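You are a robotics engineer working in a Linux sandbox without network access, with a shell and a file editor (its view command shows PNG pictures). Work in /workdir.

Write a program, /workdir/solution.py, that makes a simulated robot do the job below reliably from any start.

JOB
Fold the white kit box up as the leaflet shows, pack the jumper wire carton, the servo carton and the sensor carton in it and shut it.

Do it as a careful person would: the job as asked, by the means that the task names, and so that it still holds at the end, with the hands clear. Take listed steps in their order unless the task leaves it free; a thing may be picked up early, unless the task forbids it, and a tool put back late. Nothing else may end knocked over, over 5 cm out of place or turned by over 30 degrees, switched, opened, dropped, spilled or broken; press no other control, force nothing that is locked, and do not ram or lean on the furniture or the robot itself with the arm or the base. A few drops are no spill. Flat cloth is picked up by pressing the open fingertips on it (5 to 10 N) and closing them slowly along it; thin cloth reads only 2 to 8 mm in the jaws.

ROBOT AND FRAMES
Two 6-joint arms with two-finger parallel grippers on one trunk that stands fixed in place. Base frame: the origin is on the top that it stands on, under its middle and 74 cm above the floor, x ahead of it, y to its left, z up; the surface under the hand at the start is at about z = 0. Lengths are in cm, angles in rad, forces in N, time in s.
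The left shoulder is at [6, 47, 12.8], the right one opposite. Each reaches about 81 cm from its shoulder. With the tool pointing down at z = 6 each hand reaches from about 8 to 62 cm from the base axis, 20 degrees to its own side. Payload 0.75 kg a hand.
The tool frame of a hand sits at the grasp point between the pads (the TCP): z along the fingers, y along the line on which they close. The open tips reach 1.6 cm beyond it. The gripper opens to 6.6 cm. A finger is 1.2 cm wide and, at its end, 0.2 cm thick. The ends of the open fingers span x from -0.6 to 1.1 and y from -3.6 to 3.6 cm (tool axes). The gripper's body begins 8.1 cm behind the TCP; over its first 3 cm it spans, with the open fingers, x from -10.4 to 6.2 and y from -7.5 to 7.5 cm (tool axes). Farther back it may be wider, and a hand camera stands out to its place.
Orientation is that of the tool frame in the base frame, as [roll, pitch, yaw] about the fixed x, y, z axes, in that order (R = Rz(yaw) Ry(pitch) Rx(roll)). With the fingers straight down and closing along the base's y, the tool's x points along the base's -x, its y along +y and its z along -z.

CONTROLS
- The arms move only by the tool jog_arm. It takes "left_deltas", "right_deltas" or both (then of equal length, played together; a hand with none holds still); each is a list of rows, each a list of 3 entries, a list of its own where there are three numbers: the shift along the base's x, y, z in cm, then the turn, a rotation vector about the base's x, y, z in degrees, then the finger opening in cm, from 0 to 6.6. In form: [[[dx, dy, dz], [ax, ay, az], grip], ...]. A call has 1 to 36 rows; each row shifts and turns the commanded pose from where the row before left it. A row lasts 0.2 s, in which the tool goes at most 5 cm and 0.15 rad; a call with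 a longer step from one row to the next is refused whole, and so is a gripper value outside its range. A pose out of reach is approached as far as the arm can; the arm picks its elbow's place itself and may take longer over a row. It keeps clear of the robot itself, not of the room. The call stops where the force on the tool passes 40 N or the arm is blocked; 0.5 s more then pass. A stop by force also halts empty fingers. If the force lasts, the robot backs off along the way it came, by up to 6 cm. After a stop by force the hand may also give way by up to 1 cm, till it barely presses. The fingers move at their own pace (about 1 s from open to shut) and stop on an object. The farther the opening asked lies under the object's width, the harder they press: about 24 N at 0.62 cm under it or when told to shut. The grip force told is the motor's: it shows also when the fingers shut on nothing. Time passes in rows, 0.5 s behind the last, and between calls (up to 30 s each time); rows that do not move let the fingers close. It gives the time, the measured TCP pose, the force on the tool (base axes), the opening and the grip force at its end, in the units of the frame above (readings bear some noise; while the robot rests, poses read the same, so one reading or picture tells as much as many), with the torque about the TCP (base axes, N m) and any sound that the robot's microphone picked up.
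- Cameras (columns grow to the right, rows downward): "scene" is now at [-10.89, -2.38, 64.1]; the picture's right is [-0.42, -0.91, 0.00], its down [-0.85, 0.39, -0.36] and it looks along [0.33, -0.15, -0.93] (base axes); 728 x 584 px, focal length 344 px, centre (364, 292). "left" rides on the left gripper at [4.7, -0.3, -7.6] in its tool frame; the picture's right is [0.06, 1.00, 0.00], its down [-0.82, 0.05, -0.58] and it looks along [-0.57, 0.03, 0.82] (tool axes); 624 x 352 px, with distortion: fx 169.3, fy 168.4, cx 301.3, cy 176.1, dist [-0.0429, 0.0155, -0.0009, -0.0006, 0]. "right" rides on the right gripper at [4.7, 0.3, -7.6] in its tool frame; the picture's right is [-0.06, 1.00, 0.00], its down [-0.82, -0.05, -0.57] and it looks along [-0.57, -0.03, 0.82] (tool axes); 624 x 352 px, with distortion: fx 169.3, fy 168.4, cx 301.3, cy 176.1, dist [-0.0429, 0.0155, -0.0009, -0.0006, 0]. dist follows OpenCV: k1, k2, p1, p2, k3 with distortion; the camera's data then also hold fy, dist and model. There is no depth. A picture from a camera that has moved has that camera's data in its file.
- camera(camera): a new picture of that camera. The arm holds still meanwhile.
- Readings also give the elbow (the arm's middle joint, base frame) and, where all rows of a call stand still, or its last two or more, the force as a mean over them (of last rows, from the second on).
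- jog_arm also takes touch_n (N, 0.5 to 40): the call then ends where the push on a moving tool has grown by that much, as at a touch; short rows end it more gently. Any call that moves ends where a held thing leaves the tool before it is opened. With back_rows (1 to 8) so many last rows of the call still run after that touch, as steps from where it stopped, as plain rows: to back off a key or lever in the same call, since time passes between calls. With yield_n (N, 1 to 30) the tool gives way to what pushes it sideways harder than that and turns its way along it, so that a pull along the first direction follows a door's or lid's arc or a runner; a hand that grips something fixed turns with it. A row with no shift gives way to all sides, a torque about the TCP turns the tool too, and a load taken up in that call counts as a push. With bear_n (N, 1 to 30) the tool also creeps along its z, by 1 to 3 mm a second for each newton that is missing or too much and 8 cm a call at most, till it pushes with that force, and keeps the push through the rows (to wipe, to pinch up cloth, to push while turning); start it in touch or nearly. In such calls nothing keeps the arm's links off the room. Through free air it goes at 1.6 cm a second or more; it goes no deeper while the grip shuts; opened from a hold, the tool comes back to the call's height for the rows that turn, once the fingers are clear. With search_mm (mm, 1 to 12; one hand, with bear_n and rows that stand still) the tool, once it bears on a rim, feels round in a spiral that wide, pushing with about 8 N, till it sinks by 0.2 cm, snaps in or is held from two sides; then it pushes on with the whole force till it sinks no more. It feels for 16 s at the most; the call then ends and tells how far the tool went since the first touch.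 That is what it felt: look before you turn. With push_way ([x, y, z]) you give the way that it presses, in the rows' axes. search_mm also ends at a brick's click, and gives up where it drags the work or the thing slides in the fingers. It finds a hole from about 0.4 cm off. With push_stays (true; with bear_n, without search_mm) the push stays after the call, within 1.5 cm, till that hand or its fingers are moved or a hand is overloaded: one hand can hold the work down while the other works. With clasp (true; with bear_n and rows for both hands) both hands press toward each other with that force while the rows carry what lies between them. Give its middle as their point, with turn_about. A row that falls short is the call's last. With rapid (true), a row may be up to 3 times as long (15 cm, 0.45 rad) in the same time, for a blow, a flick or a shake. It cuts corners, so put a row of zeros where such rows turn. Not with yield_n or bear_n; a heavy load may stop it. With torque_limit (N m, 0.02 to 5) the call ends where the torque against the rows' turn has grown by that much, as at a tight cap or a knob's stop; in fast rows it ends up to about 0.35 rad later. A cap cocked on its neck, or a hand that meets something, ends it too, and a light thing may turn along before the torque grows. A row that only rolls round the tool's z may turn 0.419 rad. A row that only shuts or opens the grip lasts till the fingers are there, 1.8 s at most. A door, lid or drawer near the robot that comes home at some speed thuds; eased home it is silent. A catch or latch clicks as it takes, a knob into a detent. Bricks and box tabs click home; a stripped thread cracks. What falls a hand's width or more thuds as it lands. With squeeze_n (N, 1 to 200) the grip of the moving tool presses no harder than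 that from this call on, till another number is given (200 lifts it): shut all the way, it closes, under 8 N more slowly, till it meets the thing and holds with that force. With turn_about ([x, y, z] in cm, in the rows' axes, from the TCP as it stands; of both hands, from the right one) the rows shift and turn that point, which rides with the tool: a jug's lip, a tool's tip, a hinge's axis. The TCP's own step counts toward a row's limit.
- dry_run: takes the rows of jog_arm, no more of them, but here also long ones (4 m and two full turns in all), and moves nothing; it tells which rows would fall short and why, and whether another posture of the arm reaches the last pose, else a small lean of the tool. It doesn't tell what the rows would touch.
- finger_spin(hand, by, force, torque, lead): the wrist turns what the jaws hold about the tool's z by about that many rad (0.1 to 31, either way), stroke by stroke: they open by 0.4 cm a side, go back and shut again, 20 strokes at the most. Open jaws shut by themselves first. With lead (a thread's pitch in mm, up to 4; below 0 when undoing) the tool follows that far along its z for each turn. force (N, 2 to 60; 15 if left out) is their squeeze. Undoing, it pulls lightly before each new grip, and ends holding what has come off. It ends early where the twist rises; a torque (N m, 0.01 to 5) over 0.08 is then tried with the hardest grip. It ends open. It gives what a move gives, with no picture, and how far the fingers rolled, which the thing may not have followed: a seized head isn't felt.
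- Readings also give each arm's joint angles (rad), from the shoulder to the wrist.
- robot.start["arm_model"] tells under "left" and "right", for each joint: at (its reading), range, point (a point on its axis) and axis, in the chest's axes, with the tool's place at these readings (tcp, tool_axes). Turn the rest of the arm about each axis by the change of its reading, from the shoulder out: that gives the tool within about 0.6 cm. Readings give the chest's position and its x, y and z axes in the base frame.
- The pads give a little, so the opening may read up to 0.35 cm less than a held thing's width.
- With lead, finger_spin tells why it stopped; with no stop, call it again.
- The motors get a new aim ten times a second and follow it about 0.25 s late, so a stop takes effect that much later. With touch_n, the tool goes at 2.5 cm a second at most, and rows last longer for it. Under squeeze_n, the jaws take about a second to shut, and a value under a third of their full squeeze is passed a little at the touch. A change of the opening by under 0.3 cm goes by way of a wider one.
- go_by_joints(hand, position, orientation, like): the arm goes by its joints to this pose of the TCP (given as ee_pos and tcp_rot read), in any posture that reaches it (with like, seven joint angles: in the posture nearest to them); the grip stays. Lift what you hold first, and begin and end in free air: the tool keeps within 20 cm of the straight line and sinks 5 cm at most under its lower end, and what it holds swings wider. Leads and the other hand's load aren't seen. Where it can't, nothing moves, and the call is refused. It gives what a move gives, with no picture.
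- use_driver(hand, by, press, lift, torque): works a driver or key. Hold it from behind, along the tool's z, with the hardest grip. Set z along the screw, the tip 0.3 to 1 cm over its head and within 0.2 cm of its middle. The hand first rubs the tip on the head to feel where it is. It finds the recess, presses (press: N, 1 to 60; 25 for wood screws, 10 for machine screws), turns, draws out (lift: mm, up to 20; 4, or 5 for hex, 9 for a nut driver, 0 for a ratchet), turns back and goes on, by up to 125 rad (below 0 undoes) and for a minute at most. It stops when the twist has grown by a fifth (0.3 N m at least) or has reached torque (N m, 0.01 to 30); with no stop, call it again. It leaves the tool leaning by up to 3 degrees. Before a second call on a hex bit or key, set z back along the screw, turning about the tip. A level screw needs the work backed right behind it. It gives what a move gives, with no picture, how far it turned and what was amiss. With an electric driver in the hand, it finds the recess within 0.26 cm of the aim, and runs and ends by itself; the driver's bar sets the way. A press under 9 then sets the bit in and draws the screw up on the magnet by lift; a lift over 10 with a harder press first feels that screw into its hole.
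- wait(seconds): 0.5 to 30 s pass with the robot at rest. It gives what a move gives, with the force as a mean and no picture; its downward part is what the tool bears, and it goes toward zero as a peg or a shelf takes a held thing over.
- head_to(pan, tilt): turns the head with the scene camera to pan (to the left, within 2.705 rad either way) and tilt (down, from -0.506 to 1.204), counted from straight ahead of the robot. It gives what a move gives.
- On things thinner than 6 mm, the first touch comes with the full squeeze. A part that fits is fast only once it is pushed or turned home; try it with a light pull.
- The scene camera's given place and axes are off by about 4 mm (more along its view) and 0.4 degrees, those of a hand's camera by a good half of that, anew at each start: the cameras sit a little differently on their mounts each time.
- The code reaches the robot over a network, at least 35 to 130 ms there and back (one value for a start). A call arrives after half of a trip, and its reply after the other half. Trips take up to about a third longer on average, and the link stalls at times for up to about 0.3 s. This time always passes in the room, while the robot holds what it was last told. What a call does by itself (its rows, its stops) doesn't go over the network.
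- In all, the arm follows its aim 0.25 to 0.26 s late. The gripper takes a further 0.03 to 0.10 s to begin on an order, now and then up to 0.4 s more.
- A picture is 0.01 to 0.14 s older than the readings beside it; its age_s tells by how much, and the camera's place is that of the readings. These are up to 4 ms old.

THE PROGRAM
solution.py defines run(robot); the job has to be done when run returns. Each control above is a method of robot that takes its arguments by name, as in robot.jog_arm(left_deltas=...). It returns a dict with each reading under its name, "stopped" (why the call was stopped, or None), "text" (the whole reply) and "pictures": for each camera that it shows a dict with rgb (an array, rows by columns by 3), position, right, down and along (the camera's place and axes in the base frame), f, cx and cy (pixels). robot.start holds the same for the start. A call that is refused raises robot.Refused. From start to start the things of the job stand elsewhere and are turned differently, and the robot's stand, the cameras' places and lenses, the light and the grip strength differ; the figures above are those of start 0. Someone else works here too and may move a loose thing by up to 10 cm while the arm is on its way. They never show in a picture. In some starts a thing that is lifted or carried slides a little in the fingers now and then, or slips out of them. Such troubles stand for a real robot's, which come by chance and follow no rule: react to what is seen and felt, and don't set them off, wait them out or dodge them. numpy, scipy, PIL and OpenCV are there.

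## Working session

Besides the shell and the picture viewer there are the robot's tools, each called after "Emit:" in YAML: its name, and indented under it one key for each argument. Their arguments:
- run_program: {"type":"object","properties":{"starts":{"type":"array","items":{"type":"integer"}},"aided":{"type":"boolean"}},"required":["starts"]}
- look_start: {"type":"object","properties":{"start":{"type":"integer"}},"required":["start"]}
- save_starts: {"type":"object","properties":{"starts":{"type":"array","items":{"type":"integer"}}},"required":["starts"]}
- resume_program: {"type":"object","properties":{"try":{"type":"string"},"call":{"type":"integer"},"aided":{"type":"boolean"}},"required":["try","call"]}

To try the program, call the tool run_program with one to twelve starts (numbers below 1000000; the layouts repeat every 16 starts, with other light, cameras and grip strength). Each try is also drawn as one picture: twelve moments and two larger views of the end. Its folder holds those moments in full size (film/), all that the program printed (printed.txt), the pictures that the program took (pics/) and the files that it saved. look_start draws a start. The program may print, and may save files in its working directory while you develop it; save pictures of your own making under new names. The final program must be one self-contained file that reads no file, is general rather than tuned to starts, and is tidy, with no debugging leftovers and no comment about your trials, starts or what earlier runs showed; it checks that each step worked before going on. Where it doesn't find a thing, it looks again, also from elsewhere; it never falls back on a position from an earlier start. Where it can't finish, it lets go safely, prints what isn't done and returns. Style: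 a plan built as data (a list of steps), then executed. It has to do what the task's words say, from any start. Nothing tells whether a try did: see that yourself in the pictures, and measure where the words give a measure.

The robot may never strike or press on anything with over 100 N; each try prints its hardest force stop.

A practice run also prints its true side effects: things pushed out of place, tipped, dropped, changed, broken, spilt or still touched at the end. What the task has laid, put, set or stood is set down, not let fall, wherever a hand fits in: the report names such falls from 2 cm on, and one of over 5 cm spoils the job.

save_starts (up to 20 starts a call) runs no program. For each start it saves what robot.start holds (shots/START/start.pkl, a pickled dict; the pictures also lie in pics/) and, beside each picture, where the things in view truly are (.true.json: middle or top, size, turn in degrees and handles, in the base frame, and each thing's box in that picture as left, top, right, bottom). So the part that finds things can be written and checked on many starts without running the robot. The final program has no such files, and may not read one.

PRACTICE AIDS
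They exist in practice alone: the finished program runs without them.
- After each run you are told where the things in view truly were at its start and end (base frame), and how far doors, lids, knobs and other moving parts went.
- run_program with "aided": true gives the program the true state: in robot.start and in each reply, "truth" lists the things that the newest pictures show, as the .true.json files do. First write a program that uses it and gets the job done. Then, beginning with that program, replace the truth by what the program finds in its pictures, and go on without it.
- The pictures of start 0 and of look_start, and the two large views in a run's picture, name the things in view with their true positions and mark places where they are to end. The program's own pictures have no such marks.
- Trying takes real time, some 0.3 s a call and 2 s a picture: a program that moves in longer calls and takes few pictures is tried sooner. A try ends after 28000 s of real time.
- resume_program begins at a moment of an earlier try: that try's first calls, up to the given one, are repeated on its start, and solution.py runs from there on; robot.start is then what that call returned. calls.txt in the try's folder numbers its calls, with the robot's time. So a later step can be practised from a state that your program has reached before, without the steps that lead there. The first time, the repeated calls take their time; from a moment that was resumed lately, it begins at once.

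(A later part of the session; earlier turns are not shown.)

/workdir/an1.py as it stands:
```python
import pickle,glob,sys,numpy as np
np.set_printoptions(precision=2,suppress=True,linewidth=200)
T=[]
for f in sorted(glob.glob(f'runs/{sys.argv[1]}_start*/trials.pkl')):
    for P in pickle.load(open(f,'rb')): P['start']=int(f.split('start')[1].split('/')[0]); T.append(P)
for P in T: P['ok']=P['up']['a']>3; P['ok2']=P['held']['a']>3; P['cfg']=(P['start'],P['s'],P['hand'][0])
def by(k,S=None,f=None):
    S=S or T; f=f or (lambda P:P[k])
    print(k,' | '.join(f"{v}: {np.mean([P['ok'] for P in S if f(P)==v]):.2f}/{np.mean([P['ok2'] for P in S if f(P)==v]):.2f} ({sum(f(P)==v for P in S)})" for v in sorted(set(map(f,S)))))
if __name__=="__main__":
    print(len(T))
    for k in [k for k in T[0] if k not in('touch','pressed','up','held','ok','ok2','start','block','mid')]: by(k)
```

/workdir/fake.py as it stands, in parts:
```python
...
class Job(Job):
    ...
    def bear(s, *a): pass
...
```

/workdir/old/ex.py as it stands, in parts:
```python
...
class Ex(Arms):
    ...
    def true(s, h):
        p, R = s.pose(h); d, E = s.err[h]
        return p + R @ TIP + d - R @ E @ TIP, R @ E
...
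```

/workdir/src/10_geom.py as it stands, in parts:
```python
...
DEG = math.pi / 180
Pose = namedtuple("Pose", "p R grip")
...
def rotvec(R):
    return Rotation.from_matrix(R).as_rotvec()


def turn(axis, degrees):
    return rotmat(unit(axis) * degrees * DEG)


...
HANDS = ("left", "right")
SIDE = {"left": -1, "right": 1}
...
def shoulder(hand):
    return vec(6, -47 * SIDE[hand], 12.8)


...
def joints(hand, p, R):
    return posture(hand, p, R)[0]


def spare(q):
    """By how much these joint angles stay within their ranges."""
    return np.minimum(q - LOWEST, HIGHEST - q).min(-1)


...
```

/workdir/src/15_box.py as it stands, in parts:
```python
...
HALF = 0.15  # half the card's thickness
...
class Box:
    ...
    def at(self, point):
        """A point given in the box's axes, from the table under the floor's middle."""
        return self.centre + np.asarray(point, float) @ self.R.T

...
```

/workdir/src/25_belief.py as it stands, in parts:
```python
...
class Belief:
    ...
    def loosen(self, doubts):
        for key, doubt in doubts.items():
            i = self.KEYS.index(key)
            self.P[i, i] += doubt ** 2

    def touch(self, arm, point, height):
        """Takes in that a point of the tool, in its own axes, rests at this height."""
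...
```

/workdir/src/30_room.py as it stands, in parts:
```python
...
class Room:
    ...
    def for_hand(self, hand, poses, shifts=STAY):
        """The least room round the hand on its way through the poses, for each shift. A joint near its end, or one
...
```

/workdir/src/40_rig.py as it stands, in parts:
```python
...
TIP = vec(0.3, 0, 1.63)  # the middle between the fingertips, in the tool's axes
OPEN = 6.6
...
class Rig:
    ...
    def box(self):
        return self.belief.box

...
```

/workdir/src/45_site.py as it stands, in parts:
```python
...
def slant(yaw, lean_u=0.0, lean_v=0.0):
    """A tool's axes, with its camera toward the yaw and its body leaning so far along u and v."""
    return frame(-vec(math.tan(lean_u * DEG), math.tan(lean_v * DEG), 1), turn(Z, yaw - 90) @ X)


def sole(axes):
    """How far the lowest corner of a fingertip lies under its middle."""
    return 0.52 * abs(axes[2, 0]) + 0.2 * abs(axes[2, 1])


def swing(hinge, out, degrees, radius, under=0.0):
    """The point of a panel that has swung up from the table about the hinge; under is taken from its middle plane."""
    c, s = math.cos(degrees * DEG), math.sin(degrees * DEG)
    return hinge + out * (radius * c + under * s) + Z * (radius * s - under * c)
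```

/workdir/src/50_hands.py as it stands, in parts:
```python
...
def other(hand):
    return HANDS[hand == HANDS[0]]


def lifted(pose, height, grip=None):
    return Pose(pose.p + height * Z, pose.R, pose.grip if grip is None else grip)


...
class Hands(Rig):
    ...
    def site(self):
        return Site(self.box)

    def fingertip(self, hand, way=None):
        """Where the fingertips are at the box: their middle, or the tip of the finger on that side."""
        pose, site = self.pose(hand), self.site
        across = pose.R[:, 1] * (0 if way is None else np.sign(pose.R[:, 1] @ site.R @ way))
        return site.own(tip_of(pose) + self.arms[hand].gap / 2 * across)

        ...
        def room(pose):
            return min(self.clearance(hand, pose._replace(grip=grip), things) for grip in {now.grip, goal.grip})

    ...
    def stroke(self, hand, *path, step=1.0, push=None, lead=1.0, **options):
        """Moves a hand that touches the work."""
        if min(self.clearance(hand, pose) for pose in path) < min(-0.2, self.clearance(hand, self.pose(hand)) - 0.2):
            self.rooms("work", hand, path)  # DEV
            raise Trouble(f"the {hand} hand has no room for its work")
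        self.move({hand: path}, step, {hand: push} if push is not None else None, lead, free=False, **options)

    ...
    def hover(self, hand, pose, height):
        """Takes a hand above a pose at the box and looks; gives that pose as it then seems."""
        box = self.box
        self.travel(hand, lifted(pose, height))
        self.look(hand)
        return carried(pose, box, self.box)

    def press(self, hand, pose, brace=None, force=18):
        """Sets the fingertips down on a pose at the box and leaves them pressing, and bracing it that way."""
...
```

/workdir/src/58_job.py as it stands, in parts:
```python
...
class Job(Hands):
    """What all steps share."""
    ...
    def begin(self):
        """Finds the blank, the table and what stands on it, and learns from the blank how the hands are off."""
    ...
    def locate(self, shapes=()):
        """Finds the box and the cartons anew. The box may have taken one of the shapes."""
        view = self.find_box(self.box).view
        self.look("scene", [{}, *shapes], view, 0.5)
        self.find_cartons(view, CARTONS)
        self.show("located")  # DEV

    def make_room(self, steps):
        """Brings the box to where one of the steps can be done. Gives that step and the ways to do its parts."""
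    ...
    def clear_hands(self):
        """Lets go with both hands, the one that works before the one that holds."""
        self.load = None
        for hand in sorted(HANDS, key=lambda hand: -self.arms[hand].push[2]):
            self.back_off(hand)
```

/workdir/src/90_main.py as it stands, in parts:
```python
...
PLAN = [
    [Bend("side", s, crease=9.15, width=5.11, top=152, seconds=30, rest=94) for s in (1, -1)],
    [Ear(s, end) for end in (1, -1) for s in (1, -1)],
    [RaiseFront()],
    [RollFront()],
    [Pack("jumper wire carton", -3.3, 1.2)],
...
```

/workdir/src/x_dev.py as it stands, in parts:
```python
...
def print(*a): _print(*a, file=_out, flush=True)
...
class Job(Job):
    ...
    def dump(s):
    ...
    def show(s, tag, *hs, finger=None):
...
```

```bash
cd /workdir; cat > t.py <<'E'
import sys; sys.argv=['','070']
from an1 import *
S=[P for P in T if P['lean']>0 and P['pre']>=5]
by('resid',S,lambda P:round(P['touch']['a']*2.5)/2.5)
by('resid pressed',S,lambda P:round(P['pressed']['a']*2.5)/2.5)
for l in(2,7,12): by(f'resid l{l}',[P for P in S if P['lean']==l],lambda P:P['touch']['a']>0.35)
for l in(-3,2,7,12): by(f'pre l{l}',[P for P in T if P['lean']==l],lambda P:P['pre'])
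by('dz pressed',S,lambda P:round((P['pressed']['tip'][2]-P['touch']['tip'][2])*25)/25)
by('Fz pressed',S,lambda P:round((P['pressed']['F'][2])/5)*5)
by('Fu pressed',S,lambda P:round((P['pressed']['F'][0])/4)*4)
by('dv',S,lambda P:round(abs(P['pressed']['F'][1])/4)*4)
for ok in (0,1):
    Q=[P for P in T if P['ok2']==ok and P['ok']==ok and P['up']['tip'][2]>.4]
    print(ok,np.mean([P['up']['F'] for P in Q],0),np.mean([P['held']['F'] for P in Q],0),np.mean([P['held']['a'] for P in Q]))
for pre in(3,5,8,11,15):
    Q=[P for P in T if P['ok2'] and P['pre']==pre]; Z=[P for P in T if not P['ok'] and P['pre']==pre]; print(pre,np.mean([P['held']['F'] for P in Q],0).round(1),np.mean([P['held']['a'] for P in Q]).round(1),'fail tip',np.median([P['held']['tip'] for P in Z],0),np.median([P['held']['a'] for P in Z]),np.mean([P['held']['F'] for P in Z],0).round(1))
for P in [P for P in T if P['lean']==-3][:16]: print(P['start'],P['s'],P['pre'],P['down'],P['along'],P['touch']['a'],P['touch']['tip'],P['pressed']['tip'],P['pressed']['a'],P['pressed']['F'].round(),P['up']['tip'],P['up']['a'],P['up']['F'].round())
E
python3 t.py | sed 's/  */ /g'
```

```text
resid 0.0: 0.46/0.41 (93) | 0.4: 0.80/0.60 (20) | 0.8: 0.86/0.81 (21) | 1.2: 0.67/0.67 (6) | 2.0: 1.00/1.00 (1)
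resid pressed 0.0: 0.49/0.45 (85) | 0.4: 0.67/0.46 (24) | 0.8: 0.80/0.75 (20) | 1.2: 0.70/0.70 (10) | 1.6: 0.00/0.00 (1) | 2.0: 1.00/1.00 (1)
resid l2 False: 0.43/0.40 (35) | True: 0.92/0.92 (12)
resid l7 False: 0.71/0.58 (31) | True: 0.78/0.78 (9)
resid l12 False: 0.38/0.35 (37) | True: 0.76/0.53 (17)
pre l-3 3: 0.00/0.00 (12) | 5: 0.00/0.00 (8) | 8: 0.00/0.00 (14) | 11: 0.00/0.00 (8) | 15: 0.00/0.00 (8)
pre l2 3: 0.17/0.17 (12) | 5: 0.33/0.22 (9) | 8: 0.46/0.54 (13) | 11: 0.64/0.64 (14) | 15: 0.73/0.64 (11)
pre l7 3: 0.08/0.08 (12) | 5: 0.50/0.25 (12) | 8: 0.80/0.80 (10) | 11: 0.90/0.90 (10) | 15: 0.75/0.62 (8)
pre l12 3: 0.21/0.21 (14) | 5: 0.33/0.00 (9) | 8: 0.42/0.33 (12) | 11: 0.60/0.55 (20) | 15: 0.54/0.54 (13)
dz pressed -0.12: 0.50/0.50 (2) | -0.08: 0.71/0.57 (7) | -0.04: 0.70/0.65 (20) | 0.0: 0.59/0.48 (66) | 0.04: 0.61/0.55 (33) | 0.08: 0.29/0.43 (7) | 0.12: 0.00/0.00 (3) | 0.16: 1.00/1.00 (1) | 0.24: 0.00/0.00 (2)
Fz pressed -5: 0.53/0.47 (43) | 0: 0.60/0.53 (58) | 5: 0.56/0.52 (25) | 10: 0.69/0.54 (13) | 15: 1.00/1.00 (1) | 20: 0.00/0.00 (1)
Fu pressed 4: 0.00/0.00 (1) | 8: 0.18/0.18 (11) | 12: 0.58/0.42 (38) | 16: 0.67/0.62 (42) | 20: 0.71/0.62 (21) | 24: 0.57/0.57 (23) | 28: 0.40/0.40 (5)
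dv 0: 0.67/0.67 (3) | 4: 0.62/0.55 (29) | 8: 0.63/0.53 (70) | 12: 0.43/0.40 (35) | 16: 0.00/0.00 (1) | 20: 1.00/1.00 (2) | 24: 1.00/1.00 (1)
0 [ 0.67 -0.31 -7.7 ] [ 0.86 -0.64 -7.33] 0.3646153846153847
1 [ 11.43 1.15 -10.06] [11.48 0.8 -9.49] 10.80735294117647
3 [ 4.5 -0.1 -8.6] 8.1 fail tip [-0.44 -0.14 0.95] 0.45 [ 0.4 -0.4 -7.6]
5 [ 7.3 1.1 -10.9] 10.9 fail tip [-0.65 -0.03 0.89] 0.25 [ 0.1 -0.1 -7.8]
8 [ 9.9 -0.8 -9.3] 9.5 fail tip [-1.08 -0.14 0.71] 0.2 [ 1.9 -0.1 -6.6]
11 [12.4 0.4 -9. ] 10.3 fail tip [-1.51 -0.2 0.95] 0.1 [ 1.7 -1.3 -7.3]
15 [14.5 1.3 -8.9] 10.8 fail tip [-2.31 -0.28 0.76] 0.2 [ 3. -0.1 -6.3]
0 1 5 1.5 0 1.0 [0.65 0.22 0.45] [0.01 0.17 0.55] 1.0 [15. 8. 5.] [-0.76 0.34 0.77] 1.0 [-3. -5. -7.]
0 1 5 1.5 0 0.0 [0.42 0.03 0.46] [0.23 0.01 0.53] 0.0 [ 7. -2. 13.] [-0.69 0.57 0.76] 0.0 [-1. -1. -8.]
0 1 8 6 0 0.5 [ 0.58 -0.04 0.43] [-0. 0.03 0.52] 0.5 [17. 6. 13.] [-1.4 0.82 0.66] 0.5 [ 6. 6. -2.]
0 1 5 1.5 -10 0.5 [0.43 0.07 0.55] [ 0.31 -0.03 0.64] 0.5 [16. 3. 19.] [-0.39 0.46 1.17] 0.5 [-0. 0. -9.]
0 1 3 1.5 0 0.6 [0.52 0.13 0.47] [0.35 0.06 0.57] 0.6 [16. 7. 6.] [-0.17 -0.06 0.64] 0.6 [-13. -8. -0.]
0 1 5 1.5 0 0.6 [0.53 0.11 0.41] [0.02 0.18 0.46] 0.6 [15. 7. 4.] [-0.6 0.1 0.54] 0.6 [-2. -1. -8.]
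0 1 11 1.5 0 0.6 [0.52 0.02 0.37] [-0.43 0.36 0.39] 0.6 [13. 4. 4.] [-1.66 0.31 0.28] 0.6 [10. 8. -6.]
0 1 15 6 0 0.0 [0.54 0.08 0.38] [-0.81 0.41 0.26] 0.0 [16. 4. 8.] [-2.49 0.69 0.17] 0.0 [ 8. 5. -6.]
0 1 8 6 0 0.0 [0.69 0.08 0.36] [-0.16 0.22 0.39] 0.0 [16. 7. 5.] [-1.15 0.29 0.36] 0.0 [ 3. 2. -8.]
0 -1 5 1.5 -10 0.1 [0.37 0.03 0.4 ] [-0.31 0.35 0.35] 0.1 [ 12. -11. 15.] [-0.97 -0.07 0.81] 0.1 [ 2. 1. -9.]
1 1 3 6 10 0.3 [ 0.5 -0.05 0.55] [ 0.37 -0.02 0.59] 0.3 [ 14. -26. 13.] [-0.48 -0.29 0.69] 0.3 [-1. 5. -2.]
1 1 8 1.5 0 0.9 [ 0.54 -0.1 0.44] [-1.07 0.03 0.33] 0.9 [ 10. -14. 7.] [-2.91 -0.53 0.56] 0.9 [ 8. -19. -0.]
1 1 15 6 10 0.5 [ 0.49 -0.08 0.48] [-1.82 -0.2 0.21] 0.5 [13. -9. 10.] [-5.83 -1.03 0.53] 0.5 [ 0. -0. 1.]
1 -1 8 6 -10 0.2 [ 0.49 -0.04 0.46] [ 0.17 -0.15 0.39] 0.2 [24. 10. 28.] [-0.88 0.17 0.65] 0.2 [ 0. -2. -7.]
1 -1 11 1.5 0 1.2 [0.49 0.17 0.32] [-0.52 -0.07 0.23] 1.2 [15. 9. 15.] [-1.84 0.21 0.84] 1.2 [ 1. -2. -9.]
11 1 5 1.5 0 0.1 [0.53 0.19 0.42] [0.41 0.2 0.51] 0.1 [10. 2. 18.] [-0.7 -0.2 0.39] 0.1 [-5. 12. -0.]
```

```bash
cd /workdir
grep -B3 -A2 "stopped in\|out of reach" runs/070_start*/out.txt | grep -v "^--" | cut -c10-200 | sed 's/the force on the tool passed its limit//; s/(the readings.*//' | head -70; head -c 1500 runs/070_start5/calls.txt | tail -c 700
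```

```text
start0/out.txt-#178 310s located (23.2,-12.7,14.0,t0)  
start0/out.txt-plan the near side room 2.5 move [0. 0. 0.] legs []
start0/out.txt-   look#180 l 94/178 bad=0.00 d=[ 0.  -0.   0.3] err(0.21,-0.20,-0.1) 
start0/out.txt:   ! 317.1 ['stopped in row 4 (left hand):  at 40 N 
start0/out.txt:trouble a move was stopped (stopped in row 4 (left hand):  at 40 N 
start0/out.txt-   find 0.90 23.4 -12.9 14
start0/out.txt-   look#186 s 382/402 bad=0.00 d=[ 0.  -0.  -0.3] err(0.21,-0.15,-0.4) 
start1/out.txt-plan the far side room 1.9 move [  2.  -2. -28.] legs [6, 5]
start1/out.txt-   look#21 r 20/319 bad=0.00 d=[0.  0.  0.2] err(-0.22,0.17,-0.3) 
start1/out.txt-   look#25 l 70/278 bad=0.01 d=[ 0.   0.  -0.1] err(-0.17,0.10,-0.4) 
start1/out.txt:   ! 57.1 ["right hand out of reach, approached as far as the arm can: row 10 (row 10: the arm would meet the robot's body"]
start1/out.txt-#27 57s carried (17.0,-24.0,-165.0,t0)   |r [ 0.85 27.62  0.48] F=[ 9  6 -4] g=0.00 |l [6.95 1.54 0.62] F=[  1 -23   7] g=0.01
start1/out.txt-   find 0.45 16.7 -24.0 196
start1/out.txt-#71 155s located (14.5,-15.1,-156.0,t0)  
start1/out.txt-plan the far side room 1.3 move [0. 0. 0.] legs []
start1/out.txt-   look#73 r 83/170 bad=0.00 d=[ 0.1 -0.   0.2] err(-0.18,0.10,0.1) 
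start1/out.txt:   ! 170.2 ['stopped in row 16 (right hand):  at 48 N 
start1/out.txt:trouble a move was stopped (stopped in row 16 (right hand):  at 48 N 
start1/out.txt-   find 0.52 14.3 -15.0 204
start1/out.txt-   look#87 s 234/402 bad=0.00 d=[-0.1  0.2 -0.3] err(-0.27,0.12,-0.1) 
start1/out.txt-plan the near side room 1.2 move [0. 0. 0.] legs []
start1/out.txt-   look#102 l 34/257 bad=0.00 d=[0.1 0.  0.1] err(-0.16,0.16,-0.4) 
start1/out.txt-   look#106 r 114/184 bad=0.00 d=[-0.  -0.3  0.1] err(-0.18,0.21,0.7) 
start1/out.txt:   ! 231.5 ['stopped in row 4 (right hand):  at 50 N 
start1/out.txt:trouble a move was stopped (stopped in row 4 (right hand):  at 50 N 
start1/out.txt-   find 0.48 18.5 -19.5 195
start1/out.txt-   look#116 s 211/402 bad=0.00 d=[ 0.  -0.1 -0.3] err(-0.18,0.14,0.4) 
start13/out.txt-#260 390s located (16.5,19.5,0.0,t0)  
start13/out.txt-plan the far side room 1.3 move [-2. -4.  0.] legs [3]
start13/out.txt-   look#262 l 73/200 bad=0.00 d=[-0.1 -0.   0.1] err(0.02,-0.17,-0.2) 
start13/out.txt:   ! 401.3 ['stopped in row 3 (left hand):  at 40 N 
start13/out.txt:trouble a move was stopped (stopped in row 3 (left hand):  at 40 N 
start13/out.txt-   find 0.69 16.5 18.8 -0
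start13/out.txt-   look#271 s 317/402 bad=0.00 d=[ 0.2 -0.5 -0.1] err(0.04,-0.14,0.6) 
start2/out.txt-plan the far side room 2.4 move [-12.   4. -14.] legs [8]
start2/out.txt-   look#30 l 85/311 bad=0.00 d=[0.1 0.  0. ] err(0.02,-0.20,0.1) 
start2/out.txt-   look#34 r 95/383 bad=0.03 d=[ 0.1 -0.1 -0.1] err(0.15,-0.13,0.0) 
start2/out.txt:   ! 83.6 ["left hand out of reach, approached as far as the arm can: row 12 (row 12: the arm would meet the robot's body;"]
start2/out.txt-#37 84s carried (10.9,7.6,-6.0,t0)   |l [-7.69 24.44  0.54] F=[  2 -12  -6] g=0.00 |r [ -5.21 -13.21   0.33] F=[  0 -11   9] g=0.00
start2/out.txt:   ! 84.4 ["left hand out of reach, approached as far as the arm can: row 1 (row 1: the arm would meet the robot's body; s"]
start2/out.txt:   ! 85.2 ["left hand out of reach, approached as far as the arm can: row 1 (row 1: the arm would meet the robot's body; s"]
start2/out.txt:   ! 86.4 ['stopped in row 3 (right hand):  at 40 N 
start2/out.txt:trouble a move was stopped (stopped in row 3 (right hand):  at 40 N 
start2/out.txt-   find 0.68 11.4 8.5 -4
start2/out.txt-   look#49 s 315/403 bad=0.00 d=[6.9 0.7 6.1] err(-0.01,-0.28,0.2) 
start2/out.txt-plan the near side room 1.3 move [0. 0. 0.] legs []
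start2/out.txt-   look#83 r 105/259 bad=0.00 d=[ 0.  -0.  -0.1] err(-0.18,-0.20,-0.1) 
start2/out.txt-   look#88 l 95/173 bad=0.00 d=[0.1 0.1 0. ] err(-0.21,-0.37,-0.1) 
start2/out.txt:   ! 188.6 ['stopped in row 4 (left hand):  at 48 N 
start2/out.txt:trouble a move was stopped (stopped in row 4 (left hand):  at 48 N 
start2/out.txt-   find 0.68 15.4 20.2 -0
start2/out.txt-   look#98 s 319/402 bad=0.00 d=[-0.   0.2  0.1] err(-0.21,-0.21,-0.0) 
start2/out.txt-   look#232 l 126/187 bad=0.00 d=[-0.1 -0.1 -0.1] err(-0.27,-0.58,0.6) 
start2/out.txt-   look#239 l 126/178 bad=0.00 d=[0.2 0.  0.3] err(-0.16,-0.55,-0.1) 
start2/out.txt-   look#246 l 115/183 bad=0.00 d=[0.1 0.1 0. ] err(-0.10,-0.47,-0.0) 
start2/out.txt:   ! 466.3 ['stopped in row 4 (left hand):  at 44 N 
start2/out.txt:trouble a move was stopped (stopped in row 4 (left hand):  at 44 N 
start2/out.txt-   find 0.70 16.3 20.3 -0
start2/out.txt-   look#256 s 320/402 bad=0.00 d=[0.  0.1 0.1] err(-0.08,-0.35,0.0) 
start5/out.txt-#138 200s located (16.7,-17.4,157.0,t0)  
start5/out.txt-plan the near side room 2.3 move [ 4.  6. 21.] legs [5, 4]
start5/out.txt-   look#140 r 32/201 bad=0.00 d=[-0.1  0.  -0.1] err(0.37,0.07,-0.6) 
start5/out.txt:   ! 210.0 ['stopped in row 3 (right hand):  at 40 N 
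start5/out.txt:trouble a move was stopped (stopped in row 3 (right hand):  at 40 N 
start5/out.txt-   find 0.57 17.1 -17.3 156
start5/out.txt-   look#149 s 249/402 bad=0.00 d=[0.1 0.1 0.1] err(0.38,0.01,-0.5) 
start5/out.txt-#232 333s located (15.7,-15.0,158.0,t0)  
start5/out.txt-plan the near side room 2.3 move [ 6.  4. 21.] legs [4, 4]
start5/out.txt-   look#234 r 73/200 bad=0.00 d=[ 0.1 -0.1 -0.4] err(0.41,0.06,0.0) 
start5/out.txt:   ! 343.6 ['stopped in row 3 (right hand):  at 40 N 
arm
47 73.5 s camera
48 75.0 s jog_arm
49 76.1 s jog_arm
50 76.9 s jog_arm
51 78.0 s wait
52 79.1 s jog_arm
53 80.8 s jog_arm
54 80.8 s camera
55 82.3 s jog_arm
56 83.5 s jog_arm
57 84.5 s jog_arm
58 85.5 s wait
59 86.7 s jog_arm
60 87.9 s jog_arm
61 88.0 s camera
62 89.6 s jog_arm
63 90.7 s jog_arm
64 91.9 s jog_arm
65 93.0 s wait
66 94.2 s jog_arm
67 95.2 s jog_arm
68 95.3 s camera
69 96.8 s jog_arm
70 97.9 s jog_arm
71 99.1 s jog_arm
72 100.2 s wait
73 101.3 s jog_arm
74 102.6 s jog_arm
75 102.6 s camera
76 104.1 s jog_arm
77 105.3 s jog_arm
78 106.5 s jog_arm
79 107.5 s wait
80 108.7 s jog_arm
81 109.9 s jog_arm
82 110.0 s camera
83 111.5 s jog_arm
84 112.6 s jog_arm
85 113.8 s jog_arm
8
```

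```bash
cd /workdir; cat > exp/s2.py <<'E'

def trial(job, step, way, P):
    hand, out, s = way.hand, step.out, step.s
    name = job.site.name("side", s)
    def ax(roll): return slant(way.yaw, s * (P["lean"] + roll), 0)
    axes = ax(0)
    def pose(point, roll=0): return job.site.pose(point + (sole(axes) - HALF) * Z, ax(roll), OPEN, out)
    def edge(a): return swing(way.hinge, out, a, step.width)
    def rec(tag):
        P[tag] = dict(tip=(job.fingertip(hand, out) - edge(0)) * (s, 1, 1), F=job.arms[hand].force @ job.site.R * (s, 1, 1), a=job.true.get(name), box=(job.true.get("x"), job.true.get("y")), tilt=job.tilt,
                      htip=job.fingertip(other(hand)) * (s, 1, 1), hF=job.arms[other(hand)].force @ job.site.R * (s, 1, 1), q=job.arms[hand].q.copy(), t=job.reply["time_s"], R=job.site.R.T @ job.pose(hand).R)
    if job.true.get(name, 0) > 0.15:
        flat = pose(edge(0) - 0.8 * out + 0.3 * Z)
        job.stroke(hand, lifted(flat, 2), lifted(flat, 0.6), flat, flat, push=-4 * Z, step=0.8); job.stroke(hand, lifted(flat, 2))
    job.hover(hand, pose(edge(0) + 0.55 * out), 2)
    job.stroke(hand, *[pose(edge(0) + 0.55 * out + z * Z) for z in (1, 0.3, 0, 0)], push=-2 * Z)
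    down = job.pose(hand); rec("touch")
    job.belief.touch(job.arms[hand], (job.site.at(job.fingertip(hand, out)) - down.p) @ down.R, sole(axes) - 0.05)
    w = job.site.R @ out
    job.stroke(hand, *[pose(edge(0) - 0.1 * out)] * 3, push=-P["pre"] * w - 2 * Z); rec("mid")
    if P["down"]: job.bear(hand, -P["down"] * Z)
    rec("pressed")
    sunk = (job.fingertip(hand, out) - edge(0)) @ out
    job.stroke(hand, *[pose(edge(a) + sunk * out, P["roll"] * a / 11) for a in P["arc"]], push=-P["pre"] * w, step=1.2); rec("up")
    job.stroke(hand, *[pose(edge(11) + sunk * out, P["roll"])] * 4, push=-3 * w); rec("held")
    job.stroke(hand, pose(edge(9) + 1.2 * out, P["roll"] / 2), pose(edge(20) + 1.2 * out), step=1.5)
    job.belief.loosen({"x": 0.2, "y": 0.2, "yaw": 0.7})
def probe(job, rng):
    out = []
    while len(out) < 36:
        hand = HANDS[len(out) % 2]; aim = job.arms[hand].aim; trunk = len(out) % 3 == 0
        R = slant(rng.uniform(0, 360), *rng.uniform(-30, 30, 2) * rng.choice([0, 0.5, 1.3])); z = rng.choice([0.5, 0.5, 3, 8]); grip = float(rng.choice([0, 6.6]))
        c = np.zeros(3) if trunk else shoulder(hand) * (1, 1, 0)
        way = turn(Z, rng.uniform(-10, 100) * (-SIDE[hand] if trunk else SIDE[hand])) @ X
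        path = [Pose(c + r * way + z * Z - R @ TIP, R, grip) for r in np.linspace(32, 6, 32)]
        path = list(itertools.takewhile(lambda p: spare(joints(hand, p.p, p.R)) > 0.03, path))
        if len(path) < 8 or job.room.for_hand(hand, path[-1:])[0] > 1.5 or job.room.for_hand(hand, path[:1])[0] < 1: continue
        full = [lifted(path[0], 12)] + path
        rows = [[(b.p - a.p).tolist(), (rotvec(b.R @ a.R.T) / DEG).tolist(), grip] for a, b in zip([aim] + full, full)]
        try: text = job.robot.dry_run(**{hand + "_deltas": rows})["text"]
        except job.robot.Refused as e: text = "REF " + str(e)
        out.append((hand, [tuple(p) for p in full], text))
    pickle.dump(out, open("probe.pkl", "wb"))
def _run(robot):
    job = Job(robot); job.begin(); rng = np.random.default_rng(int(abs(job.box.centre[1]) * 1000)); T = []; globals()["MAXT"] = 99
    pick = lambda *a: a[rng.integers(len(a))]
    probe(job, rng)
    steps = PLAN[0]; t0 = job.reply["time_s"]
    for block in range(6):
        try:
            step, (way,) = job.make_room([steps[block % 2]])
            job.press(other(way.hand), way.held, step.out); along = np.cross(Z, step.out)
            way.hinge = way.hinge + along * ((job.fingertip(other(way.hand)) - way.hinge) @ along)
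            for k in range(16):
                P = dict(block=block, s=step.s, hand=way.hand, lean=pick(4.5, 7), pre=pick(7, 10), down=pick(0, 7, 14), roll=pick(0, 9, 18), arc=pick((2, 5, 11), (0.7, 2, 5, 11)))
                trial(job, step, way, P); T.append(P); pickle.dump(T, open("trials.pkl", "wb"))
                if job.true.get(job.site.name("side", step.s), 0) > 4 or job.reply["time_s"] > 520: print("bent"); break
        except Trouble as t: print("trouble", t); job.show("tr", *HANDS); print([a.q for a in job.arms.values()])
        if job.reply["time_s"] > 480: break
        job.clear_hands(); job.locate()
E
./mk s2
```

```text
(no output)
```

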